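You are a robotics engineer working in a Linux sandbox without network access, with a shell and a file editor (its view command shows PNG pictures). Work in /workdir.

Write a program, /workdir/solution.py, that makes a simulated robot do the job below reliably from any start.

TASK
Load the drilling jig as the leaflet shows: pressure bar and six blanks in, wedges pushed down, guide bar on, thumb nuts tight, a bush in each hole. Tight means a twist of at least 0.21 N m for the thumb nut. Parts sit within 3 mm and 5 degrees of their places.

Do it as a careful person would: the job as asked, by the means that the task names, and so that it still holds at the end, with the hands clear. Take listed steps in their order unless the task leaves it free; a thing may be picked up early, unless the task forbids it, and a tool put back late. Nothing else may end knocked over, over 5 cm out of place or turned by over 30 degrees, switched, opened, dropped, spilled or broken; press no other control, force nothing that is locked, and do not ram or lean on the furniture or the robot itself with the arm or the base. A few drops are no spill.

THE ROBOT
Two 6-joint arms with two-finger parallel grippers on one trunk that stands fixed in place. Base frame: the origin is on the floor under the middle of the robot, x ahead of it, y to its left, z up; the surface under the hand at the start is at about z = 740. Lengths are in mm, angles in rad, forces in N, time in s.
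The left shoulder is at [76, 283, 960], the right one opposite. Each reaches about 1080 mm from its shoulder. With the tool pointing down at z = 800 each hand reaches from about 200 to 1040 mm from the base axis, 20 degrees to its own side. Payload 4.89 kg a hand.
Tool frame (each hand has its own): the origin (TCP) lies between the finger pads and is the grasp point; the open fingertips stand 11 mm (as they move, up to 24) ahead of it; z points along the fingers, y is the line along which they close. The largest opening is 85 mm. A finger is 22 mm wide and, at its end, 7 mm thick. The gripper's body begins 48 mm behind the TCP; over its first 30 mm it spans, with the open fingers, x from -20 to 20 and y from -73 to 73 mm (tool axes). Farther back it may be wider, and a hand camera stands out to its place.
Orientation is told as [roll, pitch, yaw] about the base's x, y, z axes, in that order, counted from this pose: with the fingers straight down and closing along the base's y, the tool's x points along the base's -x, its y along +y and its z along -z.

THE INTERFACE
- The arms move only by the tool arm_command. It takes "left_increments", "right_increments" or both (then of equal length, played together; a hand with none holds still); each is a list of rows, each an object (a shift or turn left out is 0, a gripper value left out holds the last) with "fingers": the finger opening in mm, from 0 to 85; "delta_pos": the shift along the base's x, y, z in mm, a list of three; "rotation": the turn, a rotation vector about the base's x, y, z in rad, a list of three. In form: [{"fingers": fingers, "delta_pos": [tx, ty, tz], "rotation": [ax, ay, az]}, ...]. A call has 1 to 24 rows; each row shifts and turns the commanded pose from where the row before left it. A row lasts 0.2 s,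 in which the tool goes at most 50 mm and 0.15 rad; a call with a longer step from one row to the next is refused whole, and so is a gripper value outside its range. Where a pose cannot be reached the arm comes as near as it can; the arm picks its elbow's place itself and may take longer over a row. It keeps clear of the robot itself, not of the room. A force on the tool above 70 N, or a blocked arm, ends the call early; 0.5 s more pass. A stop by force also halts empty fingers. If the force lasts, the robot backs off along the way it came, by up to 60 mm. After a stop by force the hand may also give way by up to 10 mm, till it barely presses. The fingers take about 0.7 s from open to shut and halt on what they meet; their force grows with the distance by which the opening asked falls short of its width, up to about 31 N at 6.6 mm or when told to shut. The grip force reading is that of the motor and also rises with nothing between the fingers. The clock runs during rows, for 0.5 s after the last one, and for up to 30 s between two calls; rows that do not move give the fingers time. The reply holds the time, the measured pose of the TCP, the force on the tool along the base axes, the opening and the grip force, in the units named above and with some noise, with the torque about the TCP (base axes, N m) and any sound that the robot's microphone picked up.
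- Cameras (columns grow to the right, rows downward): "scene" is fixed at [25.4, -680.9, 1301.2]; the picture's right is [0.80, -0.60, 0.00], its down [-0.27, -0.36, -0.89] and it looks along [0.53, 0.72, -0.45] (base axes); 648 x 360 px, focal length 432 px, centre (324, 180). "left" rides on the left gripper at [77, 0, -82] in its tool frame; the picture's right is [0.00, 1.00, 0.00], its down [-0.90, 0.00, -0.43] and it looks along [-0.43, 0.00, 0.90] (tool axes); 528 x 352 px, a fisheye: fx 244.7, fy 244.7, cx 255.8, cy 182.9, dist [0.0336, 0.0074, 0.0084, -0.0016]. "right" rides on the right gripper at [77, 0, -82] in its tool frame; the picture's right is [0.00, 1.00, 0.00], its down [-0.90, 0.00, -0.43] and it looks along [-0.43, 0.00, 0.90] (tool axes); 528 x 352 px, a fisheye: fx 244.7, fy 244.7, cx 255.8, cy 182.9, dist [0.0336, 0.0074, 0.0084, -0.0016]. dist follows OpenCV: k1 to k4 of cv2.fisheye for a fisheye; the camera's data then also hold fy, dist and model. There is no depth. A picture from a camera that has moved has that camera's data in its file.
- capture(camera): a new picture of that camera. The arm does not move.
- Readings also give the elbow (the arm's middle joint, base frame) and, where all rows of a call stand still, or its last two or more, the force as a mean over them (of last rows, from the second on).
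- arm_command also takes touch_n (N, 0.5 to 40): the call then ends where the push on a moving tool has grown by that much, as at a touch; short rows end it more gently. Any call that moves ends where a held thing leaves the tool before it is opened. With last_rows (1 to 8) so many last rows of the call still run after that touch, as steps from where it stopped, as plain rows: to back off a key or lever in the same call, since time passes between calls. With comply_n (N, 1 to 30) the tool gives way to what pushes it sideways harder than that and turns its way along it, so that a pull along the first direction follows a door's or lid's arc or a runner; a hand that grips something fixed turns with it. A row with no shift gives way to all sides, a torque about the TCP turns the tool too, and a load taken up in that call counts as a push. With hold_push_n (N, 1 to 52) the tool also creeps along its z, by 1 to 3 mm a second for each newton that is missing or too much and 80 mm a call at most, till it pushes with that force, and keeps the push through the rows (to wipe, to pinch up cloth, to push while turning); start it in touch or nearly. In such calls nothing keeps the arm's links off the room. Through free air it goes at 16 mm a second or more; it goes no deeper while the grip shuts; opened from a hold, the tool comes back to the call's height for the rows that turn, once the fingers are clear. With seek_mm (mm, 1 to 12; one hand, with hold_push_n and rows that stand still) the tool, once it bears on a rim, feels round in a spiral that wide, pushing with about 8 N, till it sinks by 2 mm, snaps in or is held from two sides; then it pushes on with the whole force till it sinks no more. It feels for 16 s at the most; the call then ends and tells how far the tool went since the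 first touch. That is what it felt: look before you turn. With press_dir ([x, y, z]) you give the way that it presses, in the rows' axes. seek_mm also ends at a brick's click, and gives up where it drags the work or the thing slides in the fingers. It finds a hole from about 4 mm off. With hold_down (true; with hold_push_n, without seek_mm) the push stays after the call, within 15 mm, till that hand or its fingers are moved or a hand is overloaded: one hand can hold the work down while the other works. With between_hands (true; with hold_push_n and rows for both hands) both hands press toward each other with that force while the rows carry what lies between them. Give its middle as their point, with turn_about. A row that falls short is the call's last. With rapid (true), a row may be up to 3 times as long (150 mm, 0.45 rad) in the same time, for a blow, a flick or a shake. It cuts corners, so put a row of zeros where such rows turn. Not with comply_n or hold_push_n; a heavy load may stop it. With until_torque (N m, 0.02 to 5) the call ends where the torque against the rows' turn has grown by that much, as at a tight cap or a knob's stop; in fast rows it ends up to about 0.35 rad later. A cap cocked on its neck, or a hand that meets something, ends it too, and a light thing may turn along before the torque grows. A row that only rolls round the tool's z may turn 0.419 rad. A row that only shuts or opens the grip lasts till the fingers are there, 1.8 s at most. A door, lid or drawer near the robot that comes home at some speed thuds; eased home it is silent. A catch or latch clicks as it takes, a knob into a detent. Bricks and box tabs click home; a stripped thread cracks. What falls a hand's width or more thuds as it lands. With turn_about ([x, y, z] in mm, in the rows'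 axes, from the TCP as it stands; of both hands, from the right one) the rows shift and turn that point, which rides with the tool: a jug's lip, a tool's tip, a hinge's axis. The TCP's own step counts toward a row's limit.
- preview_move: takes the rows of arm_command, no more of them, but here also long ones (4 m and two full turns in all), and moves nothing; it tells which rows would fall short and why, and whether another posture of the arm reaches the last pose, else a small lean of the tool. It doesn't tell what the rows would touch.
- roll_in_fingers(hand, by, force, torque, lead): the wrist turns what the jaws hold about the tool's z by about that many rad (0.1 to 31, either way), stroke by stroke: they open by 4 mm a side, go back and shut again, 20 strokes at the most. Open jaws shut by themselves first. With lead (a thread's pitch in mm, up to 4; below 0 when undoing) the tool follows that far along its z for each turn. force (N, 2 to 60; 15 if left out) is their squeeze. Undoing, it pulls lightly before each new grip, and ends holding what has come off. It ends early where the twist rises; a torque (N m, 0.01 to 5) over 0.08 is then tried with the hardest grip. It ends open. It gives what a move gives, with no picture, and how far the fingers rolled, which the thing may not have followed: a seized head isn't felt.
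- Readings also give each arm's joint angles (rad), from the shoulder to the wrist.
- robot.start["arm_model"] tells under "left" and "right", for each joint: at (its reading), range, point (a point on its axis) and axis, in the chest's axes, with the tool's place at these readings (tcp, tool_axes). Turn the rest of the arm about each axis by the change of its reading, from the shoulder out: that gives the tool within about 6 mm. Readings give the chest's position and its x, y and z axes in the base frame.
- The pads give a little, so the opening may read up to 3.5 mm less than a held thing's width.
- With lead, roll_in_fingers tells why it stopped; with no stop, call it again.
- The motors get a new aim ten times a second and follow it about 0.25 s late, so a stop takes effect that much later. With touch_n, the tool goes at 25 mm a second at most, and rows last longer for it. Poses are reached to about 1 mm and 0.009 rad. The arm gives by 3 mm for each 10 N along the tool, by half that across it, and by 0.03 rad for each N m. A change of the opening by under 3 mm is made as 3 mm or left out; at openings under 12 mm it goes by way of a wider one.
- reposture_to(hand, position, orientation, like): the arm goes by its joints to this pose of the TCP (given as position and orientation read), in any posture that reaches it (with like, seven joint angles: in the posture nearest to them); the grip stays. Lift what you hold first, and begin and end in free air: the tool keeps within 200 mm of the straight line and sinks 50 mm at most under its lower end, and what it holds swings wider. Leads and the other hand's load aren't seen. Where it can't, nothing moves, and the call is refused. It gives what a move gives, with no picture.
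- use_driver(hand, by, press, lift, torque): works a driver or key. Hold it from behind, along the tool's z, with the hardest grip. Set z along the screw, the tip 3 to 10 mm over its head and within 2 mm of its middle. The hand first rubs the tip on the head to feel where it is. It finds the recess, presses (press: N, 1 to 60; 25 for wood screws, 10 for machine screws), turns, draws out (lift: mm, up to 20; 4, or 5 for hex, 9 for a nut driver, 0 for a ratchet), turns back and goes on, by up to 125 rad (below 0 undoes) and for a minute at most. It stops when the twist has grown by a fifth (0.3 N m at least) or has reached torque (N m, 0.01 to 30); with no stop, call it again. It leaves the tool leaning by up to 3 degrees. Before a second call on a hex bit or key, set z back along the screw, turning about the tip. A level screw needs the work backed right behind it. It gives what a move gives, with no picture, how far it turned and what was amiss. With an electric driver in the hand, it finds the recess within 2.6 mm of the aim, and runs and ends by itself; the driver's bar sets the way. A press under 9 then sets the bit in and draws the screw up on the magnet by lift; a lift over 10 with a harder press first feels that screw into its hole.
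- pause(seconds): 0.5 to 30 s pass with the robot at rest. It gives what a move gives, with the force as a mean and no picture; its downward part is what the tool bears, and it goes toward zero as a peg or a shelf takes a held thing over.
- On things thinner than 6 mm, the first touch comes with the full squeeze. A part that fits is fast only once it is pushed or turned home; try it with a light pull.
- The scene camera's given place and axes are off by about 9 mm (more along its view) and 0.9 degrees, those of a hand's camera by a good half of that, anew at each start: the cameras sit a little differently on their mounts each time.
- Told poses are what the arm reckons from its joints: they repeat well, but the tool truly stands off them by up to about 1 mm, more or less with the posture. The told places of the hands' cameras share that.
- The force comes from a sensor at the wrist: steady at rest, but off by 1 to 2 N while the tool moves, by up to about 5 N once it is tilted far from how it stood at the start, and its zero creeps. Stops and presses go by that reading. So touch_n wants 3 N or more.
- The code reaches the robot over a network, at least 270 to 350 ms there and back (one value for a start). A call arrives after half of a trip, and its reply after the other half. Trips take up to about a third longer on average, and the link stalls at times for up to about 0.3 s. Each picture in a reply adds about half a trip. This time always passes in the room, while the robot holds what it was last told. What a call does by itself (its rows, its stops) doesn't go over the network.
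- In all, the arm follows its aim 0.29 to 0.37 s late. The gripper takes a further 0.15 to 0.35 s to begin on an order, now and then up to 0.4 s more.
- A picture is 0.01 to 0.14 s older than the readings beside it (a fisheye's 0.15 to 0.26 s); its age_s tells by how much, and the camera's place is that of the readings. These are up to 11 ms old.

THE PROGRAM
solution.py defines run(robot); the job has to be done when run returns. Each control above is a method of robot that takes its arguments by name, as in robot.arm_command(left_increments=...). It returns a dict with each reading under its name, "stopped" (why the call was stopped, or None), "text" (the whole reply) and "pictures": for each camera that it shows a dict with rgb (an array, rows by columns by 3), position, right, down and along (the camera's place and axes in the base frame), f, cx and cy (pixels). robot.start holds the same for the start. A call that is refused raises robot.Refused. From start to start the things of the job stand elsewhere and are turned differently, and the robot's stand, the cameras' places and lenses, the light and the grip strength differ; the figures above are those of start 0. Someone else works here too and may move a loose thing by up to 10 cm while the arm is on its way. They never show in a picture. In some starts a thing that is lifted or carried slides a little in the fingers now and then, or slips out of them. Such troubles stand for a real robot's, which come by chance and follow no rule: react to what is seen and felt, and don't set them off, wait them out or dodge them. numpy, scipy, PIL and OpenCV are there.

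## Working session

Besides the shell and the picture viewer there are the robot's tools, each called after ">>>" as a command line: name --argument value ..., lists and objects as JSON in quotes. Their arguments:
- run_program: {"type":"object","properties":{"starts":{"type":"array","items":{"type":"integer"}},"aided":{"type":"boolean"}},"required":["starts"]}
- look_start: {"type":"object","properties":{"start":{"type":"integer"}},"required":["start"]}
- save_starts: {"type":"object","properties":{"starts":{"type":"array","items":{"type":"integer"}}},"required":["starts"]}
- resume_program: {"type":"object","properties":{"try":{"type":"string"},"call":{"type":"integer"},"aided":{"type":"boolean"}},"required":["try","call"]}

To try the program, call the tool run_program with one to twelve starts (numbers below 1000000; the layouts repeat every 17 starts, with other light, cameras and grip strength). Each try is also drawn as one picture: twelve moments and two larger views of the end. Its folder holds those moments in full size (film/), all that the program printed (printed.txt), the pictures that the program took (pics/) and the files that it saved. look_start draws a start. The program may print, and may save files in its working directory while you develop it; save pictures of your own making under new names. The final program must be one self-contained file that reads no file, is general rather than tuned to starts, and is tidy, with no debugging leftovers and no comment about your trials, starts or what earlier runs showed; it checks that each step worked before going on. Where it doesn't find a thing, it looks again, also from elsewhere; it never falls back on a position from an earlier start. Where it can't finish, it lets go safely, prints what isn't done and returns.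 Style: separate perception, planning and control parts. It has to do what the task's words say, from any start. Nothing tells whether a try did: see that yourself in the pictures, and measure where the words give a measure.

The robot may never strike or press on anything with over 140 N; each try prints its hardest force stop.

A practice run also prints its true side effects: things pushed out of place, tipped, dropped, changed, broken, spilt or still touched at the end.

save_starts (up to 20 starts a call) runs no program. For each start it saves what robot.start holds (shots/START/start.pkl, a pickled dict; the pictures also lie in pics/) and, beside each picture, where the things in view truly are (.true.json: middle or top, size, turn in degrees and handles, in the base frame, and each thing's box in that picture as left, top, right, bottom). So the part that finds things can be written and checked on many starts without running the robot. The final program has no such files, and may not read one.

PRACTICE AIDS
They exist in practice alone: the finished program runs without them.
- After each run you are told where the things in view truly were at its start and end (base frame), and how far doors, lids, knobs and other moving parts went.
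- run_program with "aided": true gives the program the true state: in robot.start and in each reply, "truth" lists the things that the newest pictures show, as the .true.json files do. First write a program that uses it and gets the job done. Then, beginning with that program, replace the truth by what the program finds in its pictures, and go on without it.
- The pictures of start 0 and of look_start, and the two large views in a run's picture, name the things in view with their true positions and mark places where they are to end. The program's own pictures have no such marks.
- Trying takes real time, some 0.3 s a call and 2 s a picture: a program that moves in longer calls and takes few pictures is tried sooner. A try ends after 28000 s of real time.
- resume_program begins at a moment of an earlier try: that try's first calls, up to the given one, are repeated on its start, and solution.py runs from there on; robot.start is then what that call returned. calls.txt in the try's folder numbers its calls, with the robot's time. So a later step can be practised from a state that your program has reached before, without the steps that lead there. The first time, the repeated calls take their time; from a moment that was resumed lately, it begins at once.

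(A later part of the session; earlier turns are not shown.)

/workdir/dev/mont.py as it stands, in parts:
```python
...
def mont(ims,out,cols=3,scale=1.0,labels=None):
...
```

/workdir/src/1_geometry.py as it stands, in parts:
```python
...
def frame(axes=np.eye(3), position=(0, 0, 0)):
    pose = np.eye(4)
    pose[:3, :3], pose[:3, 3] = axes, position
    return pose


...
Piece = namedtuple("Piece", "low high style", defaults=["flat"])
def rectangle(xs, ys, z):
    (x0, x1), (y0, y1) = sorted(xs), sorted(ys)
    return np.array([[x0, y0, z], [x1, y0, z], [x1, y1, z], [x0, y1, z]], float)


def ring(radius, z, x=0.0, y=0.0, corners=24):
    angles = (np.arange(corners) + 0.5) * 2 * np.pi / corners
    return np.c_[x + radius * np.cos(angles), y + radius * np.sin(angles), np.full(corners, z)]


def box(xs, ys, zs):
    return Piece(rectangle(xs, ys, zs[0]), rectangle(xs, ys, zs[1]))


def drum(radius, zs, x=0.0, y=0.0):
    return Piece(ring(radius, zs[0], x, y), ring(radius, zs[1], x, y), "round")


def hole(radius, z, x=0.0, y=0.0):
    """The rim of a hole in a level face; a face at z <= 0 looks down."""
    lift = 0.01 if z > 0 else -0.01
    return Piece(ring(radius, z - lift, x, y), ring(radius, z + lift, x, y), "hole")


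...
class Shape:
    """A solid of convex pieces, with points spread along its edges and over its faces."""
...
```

```bash
cd /workdir; cat dev/meas.py; cat dev/jigm.py; cat dev/mont.py; cat dev/base1.py
```

```text
"""Development tool: measure shapes by fitting edges in many views."""
import numpy as np, cv2, pickle, json
from scipy.spatial.transform import Rotation as Rot
from scipy.optimize import least_squares
from scipy.ndimage import map_coordinates
np.set_printoptions(precision=3,suppress=True,linewidth=200)
R0=np.diag([-1.,1.,-1.])
def rpy(r=0,p=0,y=0): return Rot.from_euler('xyz',[r,p,y]).as_matrix()@R0
def rv(w): return Rot.from_rotvec(w).as_matrix()
def rz(a): c,s=np.cos(a),np.sin(a); return np.array([[c,-s,0],[s,c,0],[0,0,1.]])
class V:
    def __init__(s,pic):
        s.rgb=pic['rgb']; s.img=cv2.GaussianBlur((s.rgb.astype(np.float32)/255)**2.2*255,(0,0),0.6)
        R=np.array([pic['right'],pic['down'],pic['along']]).T
        u,_,vt=np.linalg.svd(R); s.R=u@vt; s.p=np.array(pic['position'],float)
        s.f=pic['f']; s.c=np.array([pic['cx'],pic['cy']])-0.5; s.k=np.array(pic.get('dist',[0,0,0,0])); s.fish='dist' in pic
    def pose(s,d): return s.R@rv(d[3:]), s.p+s.R@d[:3]
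    def proj(s,P,d=np.zeros(6),intr=(0,0,0)):
        R,p=s.pose(d); q=(P-p)@R
        r=np.hypot(q[:,0],q[:,1])+1e-9; t=np.arctan2(r,q[:,2]); t2=t*t
        td=t*(1+t2*(s.k[0]+t2*(s.k[1]+t2*(s.k[2]+t2*s.k[3])))) if s.fish else np.tan(t)
        return q[:,:2]*((s.f+intr[0])*td/r)[:,None]+s.c+np.array(intr[1:])
    def ray(s,uv,d=np.zeros(6)):
        x=(np.atleast_2d(uv)-s.c)/s.f; td=np.hypot(*x.T)+1e-12; t=td.copy()
        for _ in range(8):
            t2=t*t; t=td/(1+t2*(s.k[0]+t2*(s.k[1]+t2*(s.k[2]+t2*s.k[3]))))
        q=np.c_[x*(np.sin(t)/td)[:,None],np.cos(t)]
        R,p=s.pose(d); return p,q@R.T
def tri(obs,d=np.zeros(6)):
    A=np.zeros((3,3));b=np.zeros(3)
    for v,uv in obs:
        p,r=v.ray(np.array(uv,float),d); M=np.eye(3)-np.outer(r[0],r[0]); A+=M;b+=M@p
    return np.linalg.solve(A,b)
def rect(x0,x1,y0,y1,z): return np.array([[x0,y0,z],[x1,y0,z],[x1,y1,z],[x0,y1,z]],float)
def box(x0,x1,y0,y1,z0,z1): return (rect(min(x0,x1),max(x0,x1),y0,y1,z0),rect(min(x0,x1),max(x0,x1),y0,y1,z1),'flat')
def ring(x,y,r,z,n=24,a0=0): a=a0+np.arange(n)*2*np.pi/n; return np.c_[x+r*np.cos(a),y+r*np.sin(a),np.full(n,z)]
def cyl(x,y,r,z0,z1,r1=None,n=32): return (ring(x,y,r,z0,n),ring(x,y,r if r1 is None else r1,z1,n),'round')
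def mark(x,y,r,z): return (ring(x,y,r,z-0.01,24),ring(x,y,r,z+0.01,24),'mark')
def verts(parts): return np.vstack([np.vstack(p[:2]) for p in parts])
def topo(parts):
    planes=[];starts=[];E=[];o=0
    for b,t,kind in parts:
        n=len(b); f0=len(planes); starts.append(f0); c=(b.mean(0)+t.mean(0))/2
        def pl(P):
            m=P.mean(0); nn=np.cross(P-m,np.roll(P,-1,0)-m).sum(0); nn/=np.linalg.norm(nn)+1e-12
            if nn@(m-c)<0: nn=-nn
            return np.r_[nn,nn@m]
        planes+= [pl(b),pl(t)]+[pl(np.array([b[i],b[(i+1)%n],t[(i+1)%n],t[i]])) for i in range(n)]
        for i in range(n):
            j=(i+1)%n
            if kind!='mark': E.append((o+i,o+j,f0,f0+2+i,0)); E.append((o+i,o+n+i,f0+2+i,f0+2+(i-1)%n,kind=='round'))
            E.append((o+n+i,o+n+j,f0+1,f0+2+i if kind!='mark' else f0+1,0))
        o+=2*n
    return np.array(planes),np.array(starts),np.array(E,int)
def hidden(P,C,planes,starts,eps=0.15):
    a=planes[:,:3]@C-planes[:,3]+eps; b=P@planes[:,:3].T-planes[:,3]+eps
    with np.errstate(divide='ignore',invalid='ignore'): t=a/(a-b)
    lo=np.where((a>0),np.where(b>0,9,t),0); hi=np.where((b>0)&(a<=0),t,1)
    return (np.maximum.reduceat(lo,starts,1)<np.minimum.reduceat(hi,starts,1)).any(1)
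def gripper(w,m=0):
    y=37-(42.7-w/2); dz=np.sqrt(57.49**2-y*y)-44; h=w/2; P=[]
    for s in(-1,1):
        def bx(x,y0,y1,z0,z1): return box(-x-m,x+m,min(s*y0,s*y1)-m,max(s*y0,s*y1)+m,z0-m,z1+m)
        P+=[bx(11,h,h+8,-27+dz,11+dz),bx(14,h,h+32,-48+dz,-25+dz),bx(20,5,max(h+32,66),-90,-45+dz)]
    return P
CAMR=np.array([[0,1,0],[-0.9026,0,-0.4305],[-0.4305,0,0.9026]]).T; CAMP=np.array([76.9,0,-81.5])
def samples(v,parts,d,step=3.0,w=85,extra=()):
    planes,starts,E=topo(parts); X=verts(parts); R,C=v.pose(d)
    front=planes[:,:3]@C-planes[:,3]>0
    fa,fb=front[E[:,2]],front[E[:,3]]
    E=E[np.where(E[:,4]==1,fa^fb,fa|fb)]
    L=np.linalg.norm(v.proj(X[E[:,0]],d)-v.proj(X[E[:,1]],d),axis=1)
    n=np.clip(np.floor(L/step+np.random.RandomState(0).rand(len(L))),0,150).astype(int)
    ei=np.repeat(np.arange(len(E)),n); t=np.concatenate([(np.arange(k)+.5)/k for k in n if k])
    ia,ib=E[ei,0],E[ei,1]; P=X[ia]+(X[ib]-X[ia])*t[:,None]
    ok=~hidden(P,C,planes,starts)
    if len(extra): ok&=~hidden(P,C,*topo(extra)[:2])
    if w is not None:
        Rt=v.R@CAMR.T; pt=v.p-Rt@CAMP
        g=topo(gripper(w,4)); ok&=~hidden((P-pt)@Rt,(C-pt)@Rt,g[0],g[1])
    uv=v.proj(P,d); H,W=v.img.shape[:2]
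    ok&=(uv[:,0]>6)&(uv[:,0]<W-7)&(uv[:,1]>6)&(uv[:,1]<H-7)&(np.linalg.norm(uv-v.c,axis=1)<262)&(((P-C)@R)[:,2]>10)
    ia,ib,t,P,uv=ia[ok],ib[ok],t[ok],P[ok],uv[ok]
    T=v.proj(P+(X[ib]-X[ia])*1e-3,d)-uv; T/=np.linalg.norm(T,axis=1)[:,None]+1e-12
    return ia,ib,t,uv,np.c_[-T[:,1],T[:,0]]
def search(v,uv,N,rng,thr=3):
    s=np.arange(-rng-1,rng+1.01,0.5); T=np.c_[N[:,1],-N[:,0]]
    Q=(uv[:,None,None]+N[:,None,None]*s[None,:,None,None]+T[:,None,None]*np.array([-1,0,1.])[None,None,:,None]).astype(np.float32)
    pr=cv2.remap(v.img,Q[...,0].reshape(len(uv),-1),Q[...,1].reshape(len(uv),-1),cv2.INTER_CUBIC).reshape(len(uv),len(s),3,3).mean(2)
    g=np.linalg.norm(pr[:,2:]-pr[:,:-2],axis=2)/np.sqrt(3); s=s[1:-1]
    pk=(g[:,1:-1]>=g[:,:-2])&(g[:,1:-1]>g[:,2:])
    sc=pk*np.minimum(g[:,1:-1],25)**0.5*np.exp(-0.5*(s[1:-1]/(rng*0.7))**2)*(g[:,1:-1]>thr)
    k=sc.argmax(1)+1; i=np.arange(len(uv)); a,b,c=g[i,k-1],g[i,k],g[i,k+1]
    off=s[k]+0.25*(a-c)/np.minimum(a-2*b+c,-1e-6)
    return off,np.where(sc.max(1)>0,b,0)
def draw(v,parts,d,out=None,S=3,w=85,rng=None,crop=None):
    im=cv2.resize(v.rgb[...,::-1],None,fx=S,fy=S,interpolation=cv2.INTER_CUBIC)
    ia,ib,t,uv,N=samples(v,parts,d,1.2,w)
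    for q in (uv+.5)*S-.5: im[int(round(q[1])),int(round(q[0]))]=(255,0,255)
    if crop: im=im[crop[1]*S:crop[3]*S,crop[0]*S:crop[2]*S]
    if out: cv2.imwrite(out,im)
    return im
def fit(views,model,par,free,deltas,rngs=(6,4,3,2,2,1.5),prior=None,w=85,verbose=True):
    """par: dict; deltas(par,i)-> 6-vector for view i"""
    par=dict(par)
    for rng in rngs:
        parts=model(par); obs=[]
        for i,v in enumerate(views):
            ia,ib,t,uv,N=samples(v,parts,deltas(par,i),w=w[i] if isinstance(w,list) else w)
            if len(uv)==0: continue
            off,g=search(v,uv,N,rng); k=g>0
            obs.append((i,ia[k],ib[k],t[k,None],(uv+N*off[:,None])[k],N[k],np.minimum(g[k]/12,1)))
        def res(x):
            p=dict(par);p.update(zip(free,x)); X=verts(model(p))
            r=[((views[i].proj(X[ia]+(X[ib]-X[ia])*t,deltas(p,i),(p.get('df',0),p.get('dcx',0),p.get('dcy',0)))-q)*N).sum(1)*wt for i,ia,ib,t,q,N,wt in obs]
            return np.concatenate(r)
        x=np.array([par[k] for k in free],float)
        for it in range(3):
            r=res(x); J=np.array([(res(x+1e-4*e)-r)/1e-4 for e in np.eye(len(x))]).T
            sg=max(rng/5,0.3); W=1/(1+(r/sg)**2)
            H=J.T@(J*W[:,None])+np.eye(len(x))*0.05; g=J.T@(W*r)
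            if prior:
                for j,k in enumerate(free):
                    if k in prior: H[j,j]+=1/prior[k][1]**2; g[j]+=(x[j]-prior[k][0])/prior[k][1]**2
            x=x-np.linalg.solve(H,g)
        par.update(zip(free,x)); r=res(x)
        if verbose: print('rng',rng,'n',len(r),'mad',np.median(abs(r)).round(3))
    par['_sd']=dict(zip(free,np.sqrt(np.diag(np.linalg.inv(H)))*0.5)); par['_mad']=np.median(abs(r))
    return par
def loadrun(run,hand=None):
    import glob,os
    out={}
    for f in sorted(glob.glob(f'/workdir/runs/{run}/pics/*.json')):
        if f.endswith('true.json'): continue
        n=os.path.basename(f)[:-5]
        if hand and hand not in n: continue
        p=json.load(open(f)); p['rgb']=cv2.imread(f[:-5]+'.png')[...,::-1].copy(); out[n]=V(p)
    return out
from meas import *
J0=dict(jx=639,jy=18,ja=-np.pi/2*100,jz=740,
 bx=160,bf=-66,bb=40,bh=16, px0=120,px1=150,pf=-15,pb=15,ph=136,sx=135,sr=4,sh=166,
 wx=110,wf=11.5,wb=29,wh=76, pitch=35,tw=9,tf=-8,th=40,tc=2,tt=42,
 ex0=109,ex1=119,ef=-40,eh=41, kx=52,kw=24,kf=-59,kb=-33,kh=62,kn=14,kt=-42,kl=-36,sy=0)
def jig_local(p):
    g=type('o',(),p); P=[box(-g.bx,g.bx,g.bf,g.bb,0,g.bh),box(-g.wx,g.wx,g.wf,g.wb,g.bh,g.wh)]
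    for s in(-1,1):
        P+=[box(s*g.px0,s*g.px1,g.pf,g.pb,g.bh,g.ph),cyl(s*g.sx,g.sy,g.sr,g.ph,g.sh),box(s*g.ex0,s*g.ex1,g.ef,g.pf,g.bh,g.eh)]
        x=s*g.kx
        P+=[box(x-g.kw,x-g.kn,g.kf,g.kb,g.bh,g.kh),box(x+g.kn,x+g.kw,g.kf,g.kb,g.bh,g.kh),(rect(x-g.kn,x+g.kn,g.kf,g.kl,g.bh),rect(x-g.kn,x+g.kn,g.kf,g.kt,g.kh),'flat')]
    for i in range(-3,4):
        x=i*g.pitch
        P+=[box(x-g.tw,x+g.tw,g.tf,g.wf,g.bh,g.th),(rect(x-g.tw,x+g.tw,g.tf,g.wf,g.th),rect(x-g.tw+g.tc,x+g.tw-g.tc,g.tf,g.wf,g.tt),'flat')]
    return P
def place(P,x,y,z,a):
    R=rz(a); o=np.array([x,y,z]); return [(b@R.T+o,t@R.T+o,k) for b,t,k in P]
def jig(p): return place(jig_local(p),p['jx'],p['jy'],p['jz'],p['ja']/100)
HE=['hx','hy','hz','ha','hb','hc']
def he(p,i=0): return np.array([p[k] for k in HE])*[1,1,1,.01,.01,.01]
import sys,cv2,numpy as np,glob
def mont(ims,out,cols=3,scale=1.0,labels=None):
    ims=[cv2.resize(i,None,fx=scale,fy=scale,interpolation=cv2.INTER_CUBIC if scale>1 else cv2.INTER_AREA) if scale!=1 else i.copy() for i in ims]
    H=max(i.shape[0] for i in ims);W=max(i.shape[1] for i in ims)
    rows=-(-len(ims)//cols)
    M=np.zeros((rows*H,cols*W,3),np.uint8)
    for k,i in enumerate(ims):
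        y,x=k//cols*H,k%cols*W
        M[y:y+i.shape[0],x:x+i.shape[1]]=i
        if labels: cv2.putText(M,str(labels[k]),(x+4,y+14),0,0.45,(0,255,255),1)
    cv2.imwrite(out,M)
if __name__=='__main__':
    out,cols,scale=sys.argv[1],int(sys.argv[2]),float(sys.argv[3])
    fs=sys.argv[4:]
    mont([cv2.imread(f) for f in fs],out,cols,scale,[f.split('/')[-1] for f in fs])
import numpy as np, pickle, time, cv2
from scipy.spatial.transform import Rotation as Rot
np.set_printoptions(precision=2,suppress=True,linewidth=200)
R0=np.diag([-1.,1.,-1.])
def rpy(r=0,p=0,y=0): return Rot.from_euler('xyz',[r,p,y]).as_matrix()@R0
def rz(a): c,s=np.cos(a),np.sin(a); return np.array([[c,-s,0],[s,c,0],[0,0,1.]])
def tip(w): y=37-(42.7-w/2); return 11+np.sqrt(57.49**2-y*y)-44
LOG=[]
class Arm:
    def __init__(s,robot,h):
        s.r=robot;s.h=h;s.n=0
        s.take(robot.start if h+'_position' in robot.start else robot.pause(seconds=.5)); s.sync()
    def take(s,r):
        h=s.h;s.last=r;s.p=np.array(r[h+'_position'],float);s.R=rpy(*r[h+'_orientation']);s.F=np.array(r[h+'_ft_force']);s.w=r[h+'_grip_width'];return r
    def sync(s): s.ap=s.p.copy();s.aR=s.R.copy()
    def show(s,t=''):
        r=s.last;h=s.h
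        print(f'{r["time"]:.0f}s',h,t,'p',s.p,'err',s.p-s.ap,'o',r[h+'_orientation'],'F',r[h+'_ft_force'],'T',r[h+'_torque'],'w',s.w,r[h+'_gripper_force'],r['stopped'] or '',[l for l in r['text'].split('\n') if not l.startswith(('left','right','time','chest','stopped'))])
    def rows(s,rows,tag='',**kw):
        r=s.take(s.r.arm_command(**{s.h+'_increments':rows},**kw))
        for w in rows:
            s.ap=s.ap+w.get('delta_pos',[0,0,0]); s.aR=Rot.from_rotvec(w.get('rotation',[0,0,0])).as_matrix()@s.aR
        if r['stopped'] or 'hold_push_n' in kw:
            if 'touch_n' in kw: s.ap[2]=s.p[2]
            else: s.sync()
        s.show(tag); return r
    def move(s,p,R=None,f=None,step=45,turn=0.14,still=2,tag='',**kw):
        R=s.aR if R is None else R
        d=np.array(p,float)-s.ap; w=Rot.from_matrix(R@s.aR.T).as_rotvec()
        n=max(1,int(np.ceil(max(np.linalg.norm(d)/step,np.linalg.norm(w)/turn))))
        rows=[{'delta_pos':(d/n).tolist(),'rotation':(w/n).tolist()} for _ in range(n)]+[{'delta_pos':[0,0,0]} for _ in range(still)]
        if f is not None: rows[0]['fingers']=f
        for i in range(0,len(rows),24):
            r=s.rows(rows[i:i+24],tag,**kw)
            if r['stopped']: break
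        return r
    def by(s,d,**kw): return s.move(s.ap+d,**kw)
    def grip(s,f): return s.rows([{'fingers':f}],f'grip {f}')
    def shot(s,names=(),cam=None):
        r=s.r.capture(camera=cam or s.h); LOG.append(dict(hand=s.h,state={k:v for k,v in s.last.items() if k!='pictures'},reply=r))
        for t in r.get('truth',[]):
            if t['name'] in names and np.linalg.norm(np.array(t['centre'])[:2]-s.p[:2])<170: print('      truth',t['name'],t['centre'],t['yaw'],t['tilt'],t['foot_top_z'])
        return r
def save(): pickle.dump(LOG,open('log.pkl','wb'))
JO=np.array([638.2,19.3,740]);JA=-np.pi/2
def J(x,y,z): return JO+rz(JA)@[x,y,z]
```

View /workdir/start0/pics/000_scene.png

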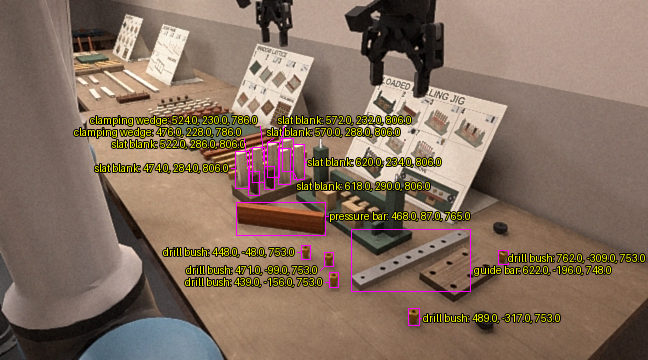

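```bash
cd /workdir; cat > /tmp/a.py <<'E'
import pickle,sys,cv2,numpy as np
sys.path.insert(0,'dev')
from mont import mont
L=pickle.load(open('runs/018_start18/log.pkl','rb'))
ims=[]
for e in L:
    for k,p in e['reply']['pictures'].items(): ims.append(p['rgb'][...,::-1].copy())
mont(ims[:12],'v/a.png',3,1)
print(len(ims))
for t in L[0]['reply']['truth']: print({k:v for k,v in t.items() if k not in('box',)})
E
python3 /tmp/a.py | cut -c1-260
```

```text
11
{'name': 'pressure bar', 'centre': [596.0, -21.0, 765.0], 'size': [215.0, 18.0, 50.0], 'yaw': -91.0, 'tilt': 0, 'foot_top_z': [740.0, 790.0]}
{'name': 'guide bar', 'centre': [509.0, -52.0, 748.0], 'size': [304.0, 30.0, 16.0], 'yaw': 99.0, 'tilt': 0, 'foot_top_z': [740.0, 756.0]}
{'name': 'slat blank', 'centre': [507.0, 229.0, 806.0], 'size': [15.0, 23.0, 120.0], 'yaw': -70.0, 'tilt': 0, 'foot_top_z': [746.0, 866.0]}
{'name': 'slat blank', 'centre': [552.0, 246.0, 806.0], 'size': [15.0, 23.0, 120.0], 'yaw': -70.0, 'tilt': 0, 'foot_top_z': [746.0, 866.0]}
{'name': 'slat blank', 'centre': [597.0, 262.0, 806.0], 'size': [15.0, 23.0, 120.0], 'yaw': -70.0, 'tilt': 0, 'foot_top_z': [746.0, 866.0]}
{'name': 'slat blank', 'centre': [642.0, 279.0, 806.0], 'size': [15.0, 23.0, 120.0], 'yaw': -70.0, 'tilt': 0, 'foot_top_z': [746.0, 866.0]}
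{'name': 'slat blank', 'centre': [616.0, 210.0, 806.0], 'size': [15.0, 23.0, 120.0], 'yaw': -70.0, 'tilt': 0, 'foot_top_z': [746.0, 866.0]}
{'name': 'slat blank', 'centre': [661.0, 227.0, 806.0], 'size': [15.0, 23.0, 120.0], 'yaw': -70.0, 'tilt': 0, 'foot_top_z': [746.0, 866.0]}
{'name': 'clamping wedge', 'centre': [526.0, 176.0, 786.0], 'size': [25.0, 16.0, 80.0], 'yaw': -70.0, 'tilt': 0, 'foot_top_z': [746.0, 826.0]}
{'name': 'clamping wedge', 'centre': [571.0, 193.0, 786.0], 'size': [25.0, 16.0, 80.0], 'yaw': -70.0, 'tilt': 0, 'foot_top_z': [746.0, 826.0]}
{'name': 'drill bush', 'centre': [604.0, -229.0, 753.0], 'size': [18.0, 18.0, 26.0], 'yaw': -17.0, 'tilt': 0, 'foot_top_z': [740.0, 766.0]}
{'name': 'drill bush', 'centre': [823.0, -454.0, 753.0], 'size': [18.0, 18.0, 26.0], 'yaw': -144.0, 'tilt': 0, 'foot_top_z': [740.0, 766.0]}
{'name': 'drill bush', 'centre': [803.0, -253.0, 748.0], 'size': [18.0, 18.0, 26.0], 'yaw': -116.0, 'tilt': 77, 'foot_top_z': [735.0, 761.0]}
{'name': 'drill bush', 'centre': [494.0, -315.0, 753.0], 'size': [18.0, 18.0, 26.0], 'yaw': 61.0, 'tilt': 0, 'foot_top_z': [740.0, 766.0]}
{'name': 'drill bush', 'centre': [839.0, 41.0, 753.0], 'size': [18.0, 18.0, 26.0], 'yaw': -21.0, 'tilt': 0, 'foot_top_z': [740.0, 766.0]}
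{'name': 'drill bush', 'centre': [546.0, -333.0, 753.0], 'size': [18.0, 18.0, 26.0], 'yaw': -94.0, 'tilt': 0, 'foot_top_z': [740.0, 766.0]}
```

View /workdir/v/a.png

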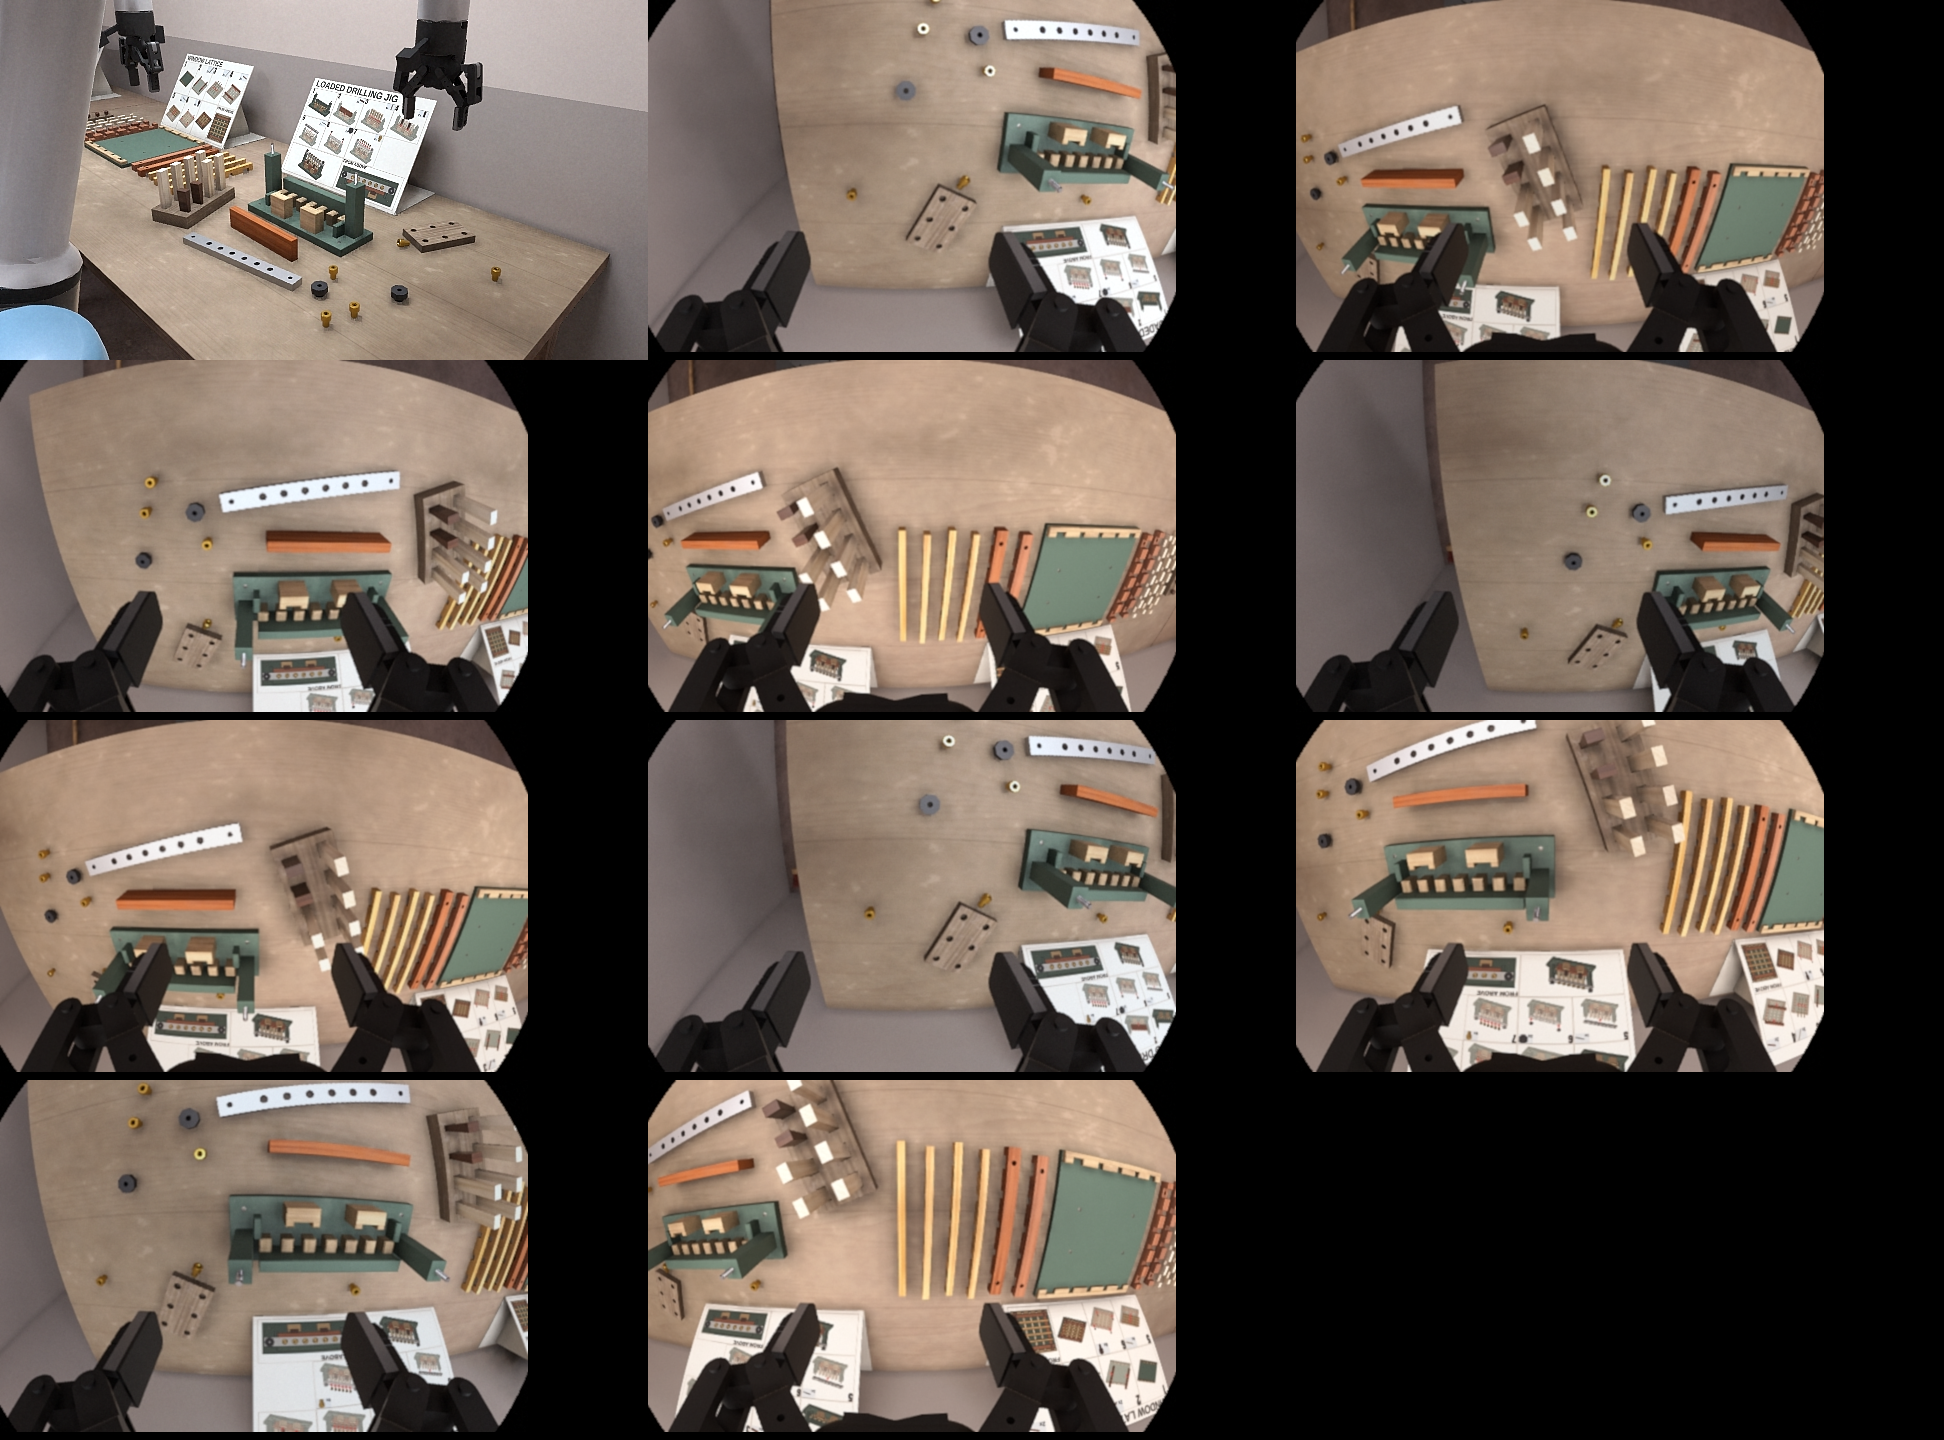

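```bash
cd /workdir; cat >> src/1_geometry.py <<'E'

    def distance(self, points):
        """How far points (in the solid's frame) lie outside it, at the least."""
        heights = points @ self.planes[:, :3].T - self.planes[:, 3]
        return np.maximum.reduceat(heights, self.first_plane, 1).min(1)
E
cat > src/2_models.py <<'E'


# ======================================================================================
# The things of the job
# ======================================================================================

TABLE = 740.0                       # about the height of the bench
BENCH = ((290, 1000), (-600, 480))  # the part of the bench on which the job's things may lie

# The jig's frame lies on the bench midway between the studs: x along the row of pockets,
# y toward the back wall. A part's frame lies in the middle of its foot as it sits in the jig.
FLOOR, POST_TOP, STUD_TOP = 20.0, 140.4, 165.0
POCKETS = (-85, -51, -17, 17, 51, 85)
STUDS = (-135.1, 135.1)
NOTCHES = (-51, 51)
GUIDE_TOP = POST_TOP + 16
SHANK = 15.5


def _jig():
    pieces = [box((-157.5, 157.5), (-68.1, 39.7), (0, FLOOR)), box((-112, 112), (11.5, 31.5), (FLOOR, 80))]
    for side, stud, notch in zip((-1, 1), STUDS, NOTCHES):
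        pieces += [box((121.3 * side, 148.6 * side), (-16, 15.6), (FLOOR, POST_TOP)),
                   drum(4, (POST_TOP, STUD_TOP), stud),
                   box((108.5 * side, 119.4 * side), (-41, -9), (FLOOR, 49.5)),
                   box((notch - 23.8, notch - 13.2), (-60.7, -34.2), (FLOOR, 69.5)),
                   box((notch + 13.2, notch + 23.8), (-60.7, -34.2), (FLOOR, 69.5)),
                   Piece(rectangle((notch - 13.2, notch + 13.2), (-60.7, -36), FLOOR),
                         rectangle((notch - 13.2, notch + 13.2), (-60.7, -41.2), 69.5))]
    for x in range(-102, 103, 34):
        pieces += [box((x - 8.9, x + 8.9), (-8.8, 11.5), (FLOOR, 48)),
                   Piece(rectangle((x - 8.9, x + 8.9), (-8.8, 11.5), 48),
                         rectangle((x - 6.9, x + 6.9), (-8.8, 11.5), 50))]
    return Shape(pieces, step=3)


def fingertip(opening):
    """How far the fingertips stand ahead of the TCP."""
    return np.sqrt(57.5 ** 2 - (opening / 2 - 5.7) ** 2) - 33


@lru_cache(maxsize=None)
def fingers(opening):
    """The fingers with their linkage, in the tool's frame."""
    inner, tip, pieces = opening / 2, fingertip(opening), []
    for side in (-1, 1):
        def section(x, near, far, z):
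            return rectangle((-x, x), (side * near, side * far), z)
        pieces += [Piece(section(11, inner, inner + 7.5, tip - 38), section(11, inner, inner + 7.5, tip)),
                   Piece(section(11, inner, inner + 15, tip - 38), section(11, inner, inner + 14.5, tip - 8)),
                   Piece(section(14, inner, inner + 32, tip - 56), section(14, inner, inner + 32, tip - 37)),
                   Piece(section(20, 2, 73, -80), section(20, inner, inner + 32, tip - 46))]
    return Shape(pieces, step=1.5)


PALM = Shape([box((-20, 20), (-73, 73), (-100, -62)), box((-38, 38), (-38, 38), (-100, -50)),
              box((38, 98), (-18, 18), (-115, -62)), box((-60, -35), (-24, 24), (-110, -58)),
              drum(42, (-200, -95)), drum(65, (-330, -195))], step=5)

JIG = _jig()
RACK = Shape([box((-52, 52), (-98, 98), (0, 31))], step=3)
BOARD = Shape([box((-68, 68), (-42, 42), (0, 18))]
              + [hole(6.9, 18, x, y) for x in (-50, 0, 50) for y in (-25, 25)], step=2)
BAR = Shape([box((-107.5, 107.5), (-9, 9), (0, 50))], step=2)
BLANK = Shape([box((-7.5, 7.5), (-11.5, 11.5), (0, 120))])
WEDGE = Shape([Piece(rectangle((-12.5, 12.5), (-3.85, 3.85), 0), rectangle((-12.5, 12.5), (-8, 8), 80))])
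GUIDE = Shape([box((-152, 152), (-15, 15), (0, 16))]
              + [hole(6.25, z, x) for x in POCKETS for z in (0, 16)]
              + [hole(4.45, z, x) for x in STUDS for z in (0, 16)], step=2)
NUT = Shape([drum(9.5, (0, 8)), Piece(ring(16.1, 8, corners=8), ring(16.1, 20, corners=8)),
             hole(4.4, 0), hole(4.4, 20)], step=1)
BUSH = Shape([drum(6, (0, SHANK)), drum(9, (SHANK, 26)), hole(4.25, 0), hole(4.25, 26)], step=1)
E
cat > dev/lib.py <<'E'
"""Load the program's sections into this namespace, for offline tests."""
import glob,os,pickle,sys,time
sys.path.insert(0,'/workdir/dev')
for _f in sorted(glob.glob('/workdir/src/[0-9]_*.py')): exec(compile(open(_f).read(),_f,'exec'))
from mont import mont
np.set_printoptions(precision=2,suppress=True,linewidth=200)
def survey_log(layout):
    return pickle.load(open(glob.glob(f'/workdir/runs/01[89]_start{layout+17}/log.pkl')[0],'rb'))
E
python3 - <<'E'
import pickle
L=pickle.load(open('/workdir/runs/020_start0/log.pkl','rb'))
print(len(L)); 
for e in L:
    print(e.keys(), e.get('other') and {k:v for k,v in e['other'].items() if 'right_pos' in k or 'right_ori' in k or 'right_grip_w' in k})
p=L[0]['reply']['pictures']; 
for k,v in p.items(): print(k,{a:b for a,b in v.items() if a!='rgb'})
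P=pickle.load(open('/workdir/dev/p3.pkl','rb')); print(P[1],P[2])
L=pickle.load(open('/workdir/runs/018_start18/log.pkl','rb'))
print(L[0]['state'].keys()); print(L[1]['state']); print({a:b for a,b in L[1]['reply']['pictures']['right'].items() if a!='rgb'})
E
```

```text
5
dict_keys(['hand', 'state', 'reply', 'other']) {'right_position': [450.6, -119.4, 899.9], 'right_orientation': [0.0, 0.0, -0.002], 'right_grip_width': 30.4}
dict_keys(['hand', 'state', 'reply', 'other']) {'right_position': [450.6, -119.3, 900.0], 'right_orientation': [0.002, 0.0, 1.567], 'right_grip_width': 30.4}
dict_keys(['hand', 'state', 'reply', 'other']) {'right_position': [450.5, -119.3, 900.0], 'right_orientation': [0.002, 0.0, 0.786], 'right_grip_width': 30.4}
dict_keys(['hand', 'state', 'reply', 'other']) {'right_position': [450.4, -119.4, 899.3], 'right_orientation': [0.001, 0.0, 1.571], 'right_grip_width': 18.5}
dict_keys(['hand', 'state', 'reply', 'other']) {'right_position': [450.4, -119.4, 899.3], 'right_orientation': [0.001, 0.0, 1.571], 'right_grip_width': 46.4}
left {'position': array([ 403.1,  261.8, 1057. ]), 'right': array([ 0.0013,  0.4537, -0.8911]), 'down': array([0.9005, 0.3871, 0.1984]), 'along': array([ 0.435 , -0.8028, -0.4079]), 'f': 244.7, 'cx': 255.8, 'cy': 182.9, 'fy': 244.7, 'dist': array([ 0.0336,  0.0074,  0.0084, -0.0016]), 'model': 'fisheye', 'age_s': 0.239}
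{'hx': np.float64(0.8633802730496575), 'hy': np.float64(-0.18811063773160086), 'hz': np.float64(-9.534259078217337), 'ha': np.float64(0.2728871130457616), 'hb': np.float64(-0.03000646674403562), 'hc': np.float64(0.6254256864114348)} {'hx': np.float64(-3.7146948291994106), 'hy': np.float64(-2.795688754282586), 'hz': np.float64(-2.8362697370377785), 'ha': np.float64(0.16443383187151153), 'hb': np.float64(0.514359336224839), 'hc': np.float64(-0.13759935685901642)}
dict_keys(['stopped', 'text', 'time', 'left_position', 'left_orientation', 'left_ft_force', 'left_torque', 'left_grip_width', 'left_gripper_force', 'left_joint angles', 'left_elbow', 'right_position', 'right_orientation', 'right_ft_force', 'right_torque', 'right_grip_width', 'right_gripper_force', 'right_joint angles', 'right_elbow', 'chest position', 'chest axes', 'truth', 'arm_model'])
{'stopped': None, 'text': "time: 2.6\nleft_position: [500.4, 350.3, 1059.7]\nleft_orientation: [0.0, 0.0, 0.0]\nleft_ft_force: [-0.3, -0.4, 0.0]\nleft_mean force: [-0.16, 0.07, -0.05]\nleft_torque: [0.06, -0.04, 0.01]\nleft_grip_width: 85.2\nleft_gripper_force: 0.0\nleft_joint angles: [-0.148, -0.14, 0.0, 1.913, 1.775, 1.571, -0.148]\nleft_elbow: [2.8, 404.0, 1380.9]\nright_position: [499.5, -150.2, 1059.8]\nright_orientation: [-0.004, 0.0, 0.0]\nright_ft_force: [0.2, 0.5, 0.5]\nright_mean force: [-0.09, 1.06, -0.05]\nright_torque: [-0.07, 0.02, -0.03]\nright_grip_width: 85.2\nright_gripper_force: 0.0\nright_joint angles: [0.29, 0.035, 0.0, 1.747, 1.782, 1.574, 0.29]\nright_elbow: [73.1, -408.9, 1385.0]\nleft joints allow a turn about the tool's z of: [2.793, -3.142]\nright joints allow a turn about the tool's z of: [2.618, -3.316]\nchest position: [-0.1, 0.2, 959.9]\nchest axes: [[1.0, 0.0, 0.0001], [0.0, 1.0, -0.0001], [-0.0001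, 0.0001, 1.0]]", 'time': 2.6, 'left_position': [500.4, 350.3, 1059.7], 'left_orientation': [0.0, 0.0, 0.0], 'left_ft_force': [-0.3, -0.4, 0.0], 'left_mean force': [-0.16, 0.07, -0.05], 'left_torque': [0.06, -0.04, 0.01], 'left_grip_width': 85.2, 'left_gripper_force': 0.0, 'left_joint angles': [-0.148, -0.14, 0.0, 1.913, 1.775, 1.571, -0.148], 'left_elbow': [2.8, 404.0, 1380.9], 'right_position': [499.5, -150.2, 1059.8], 'right_orientation': [-0.004, 0.0, 0.0], 'right_ft_force': [0.2, 0.5, 0.5], 'right_mean force': [-0.09, 1.06, -0.05], 'right_torque': [-0.07, 0.02, -0.03], 'right_grip_width': 85.2, 'right_gripper_force': 0.0, 'right_joint angles': [0.29, 0.035, 0.0, 1.747, 1.782, 1.574, 0.29], 'right_elbow': [73.1, -408.9, 1385.0], "left joints allow a turn about the tool's z of": [2.793, -3.142], "right joints allow a turn about the tool's z of": [2.618, -3.316], 'chest position': [-0.1, 0.2, 959.9], 'chest axes': [[1.0, 0.0, 0.0001], [0.0, 1.0, -0.0001], [-0.0001, 0.0001, 1.0]], 'truth': [{'name': 'pressure bar', 'centre': [596.0, -21.0, 765.0], 'size': [215.0, 18.0, 50.0], 'yaw': -91.0, 'tilt': 0, 'foot_top_z': [740.0, 790.0]}, {'name': 'guide bar', 'centre': [509.0, -52.0, 748.0], 'size': [304.0, 30.0, 16.0], 'yaw': 99.0, 'tilt': 0, 'foot_top_z': [740.0, 756.0]}, {'name': 'slat blank', 'centre': [507.0, 229.0, 806.0], 'size': [15.0, 23.0, 120.0], 'yaw': -70.0, 'tilt': 0, 'foot_top_z': [746.0, 866.0]}, {'name': 'slat blank', 'centre': [552.0, 246.0, 806.0], 'size': [15.0, 23.0, 120.0], 'yaw': -70.0, 'tilt': 0, 'foot_top_z': [746.0, 866.0]}, {'name': 'slat blank', 'centre': [597.0, 262.0, 806.0], 'size': [15.0, 23.0, 120.0], 'yaw': -70.0, 'tilt': 0, 'foot_top_z': [746.0, 866.0]}, {'name': 'slat blank', 'centre': [642.0, 279.0, 806.0], 'size': [15.0, 23.0, 120.0], 'yaw':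 -70.0, 'tilt': 0, 'foot_top_z': [746.0, 866.0]}, {'name': 'slat blank', 'centre': [616.0, 210.0, 806.0], 'size': [15.0, 23.0, 120.0], 'yaw': -70.0, 'tilt': 0, 'foot_top_z': [746.0, 866.0]}, {'name': 'slat blank', 'centre': [661.0, 227.0, 806.0], 'size': [15.0, 23.0, 120.0], 'yaw': -70.0, 'tilt': 0, 'foot_top_z': [746.0, 866.0]}, {'name': 'clamping wedge', 'centre': [526.0, 176.0, 786.0], 'size': [25.0, 16.0, 80.0], 'yaw': -70.0, 'tilt': 0, 'foot_top_z': [746.0, 826.0]}, {'name': 'clamping wedge', 'centre': [571.0, 193.0, 786.0], 'size': [25.0, 16.0, 80.0], 'yaw': -70.0, 'tilt': 0, 'foot_top_z': [746.0, 826.0]}, {'name': 'drill bush', 'centre': [604.0, -229.0, 753.0], 'size': [18.0, 18.0, 26.0], 'yaw': -17.0, 'tilt': 0, 'foot_top_z': [740.0, 766.0]}, {'name': 'drill bush', 'centre': [823.0, -454.0, 753.0], 'size': [18.0, 18.0, 26.0], 'yaw': -144.0, 'tilt': 0, 'foot_top_z': [740.0, 766.0]}, {'name': 'drill bush', 'centre': [803.0, -253.0, 748.0], 'size': [18.0, 18.0, 26.0], 'yaw': -116.0, 'tilt': 77, 'foot_top_z': [735.0, 761.0]}, {'name': 'drill bush', 'centre': [494.0, -315.0, 753.0], 'size': [18.0, 18.0, 26.0], 'yaw': 61.0, 'tilt': 0, 'foot_top_z': [740.0, 766.0]}, {'name': 'drill bush', 'centre': [839.0, 41.0, 753.0], 'size': [18.0, 18.0, 26.0], 'yaw': -21.0, 'tilt': 0, 'foot_top_z': [740.0, 766.0]}, {'name': 'drill bush', 'centre': [546.0, -333.0, 753.0], 'size': [18.0, 18.0, 26.0], 'yaw': -94.0, 'tilt': 0, 'foot_top_z': [740.0, 766.0]}], 'pictures': {}}
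{'position': array([ 422.8, -150.5, 1141.6]), 'right': array([ 7.0e-04,  1.0e+00, -4.9e-03]), 'down': array([0.9023, 0.0015, 0.4314]), 'along': array([ 0.4314, -0.0048, -0.9021]), 'f': 244.7, 'cx': 255.8, 'cy': 182.9, 'fy': 244.7, 'dist': array([ 0.0336,  0.0074,  0.0084, -0.0016]), 'model': 'fisheye', 'age_s': 0.176}
```

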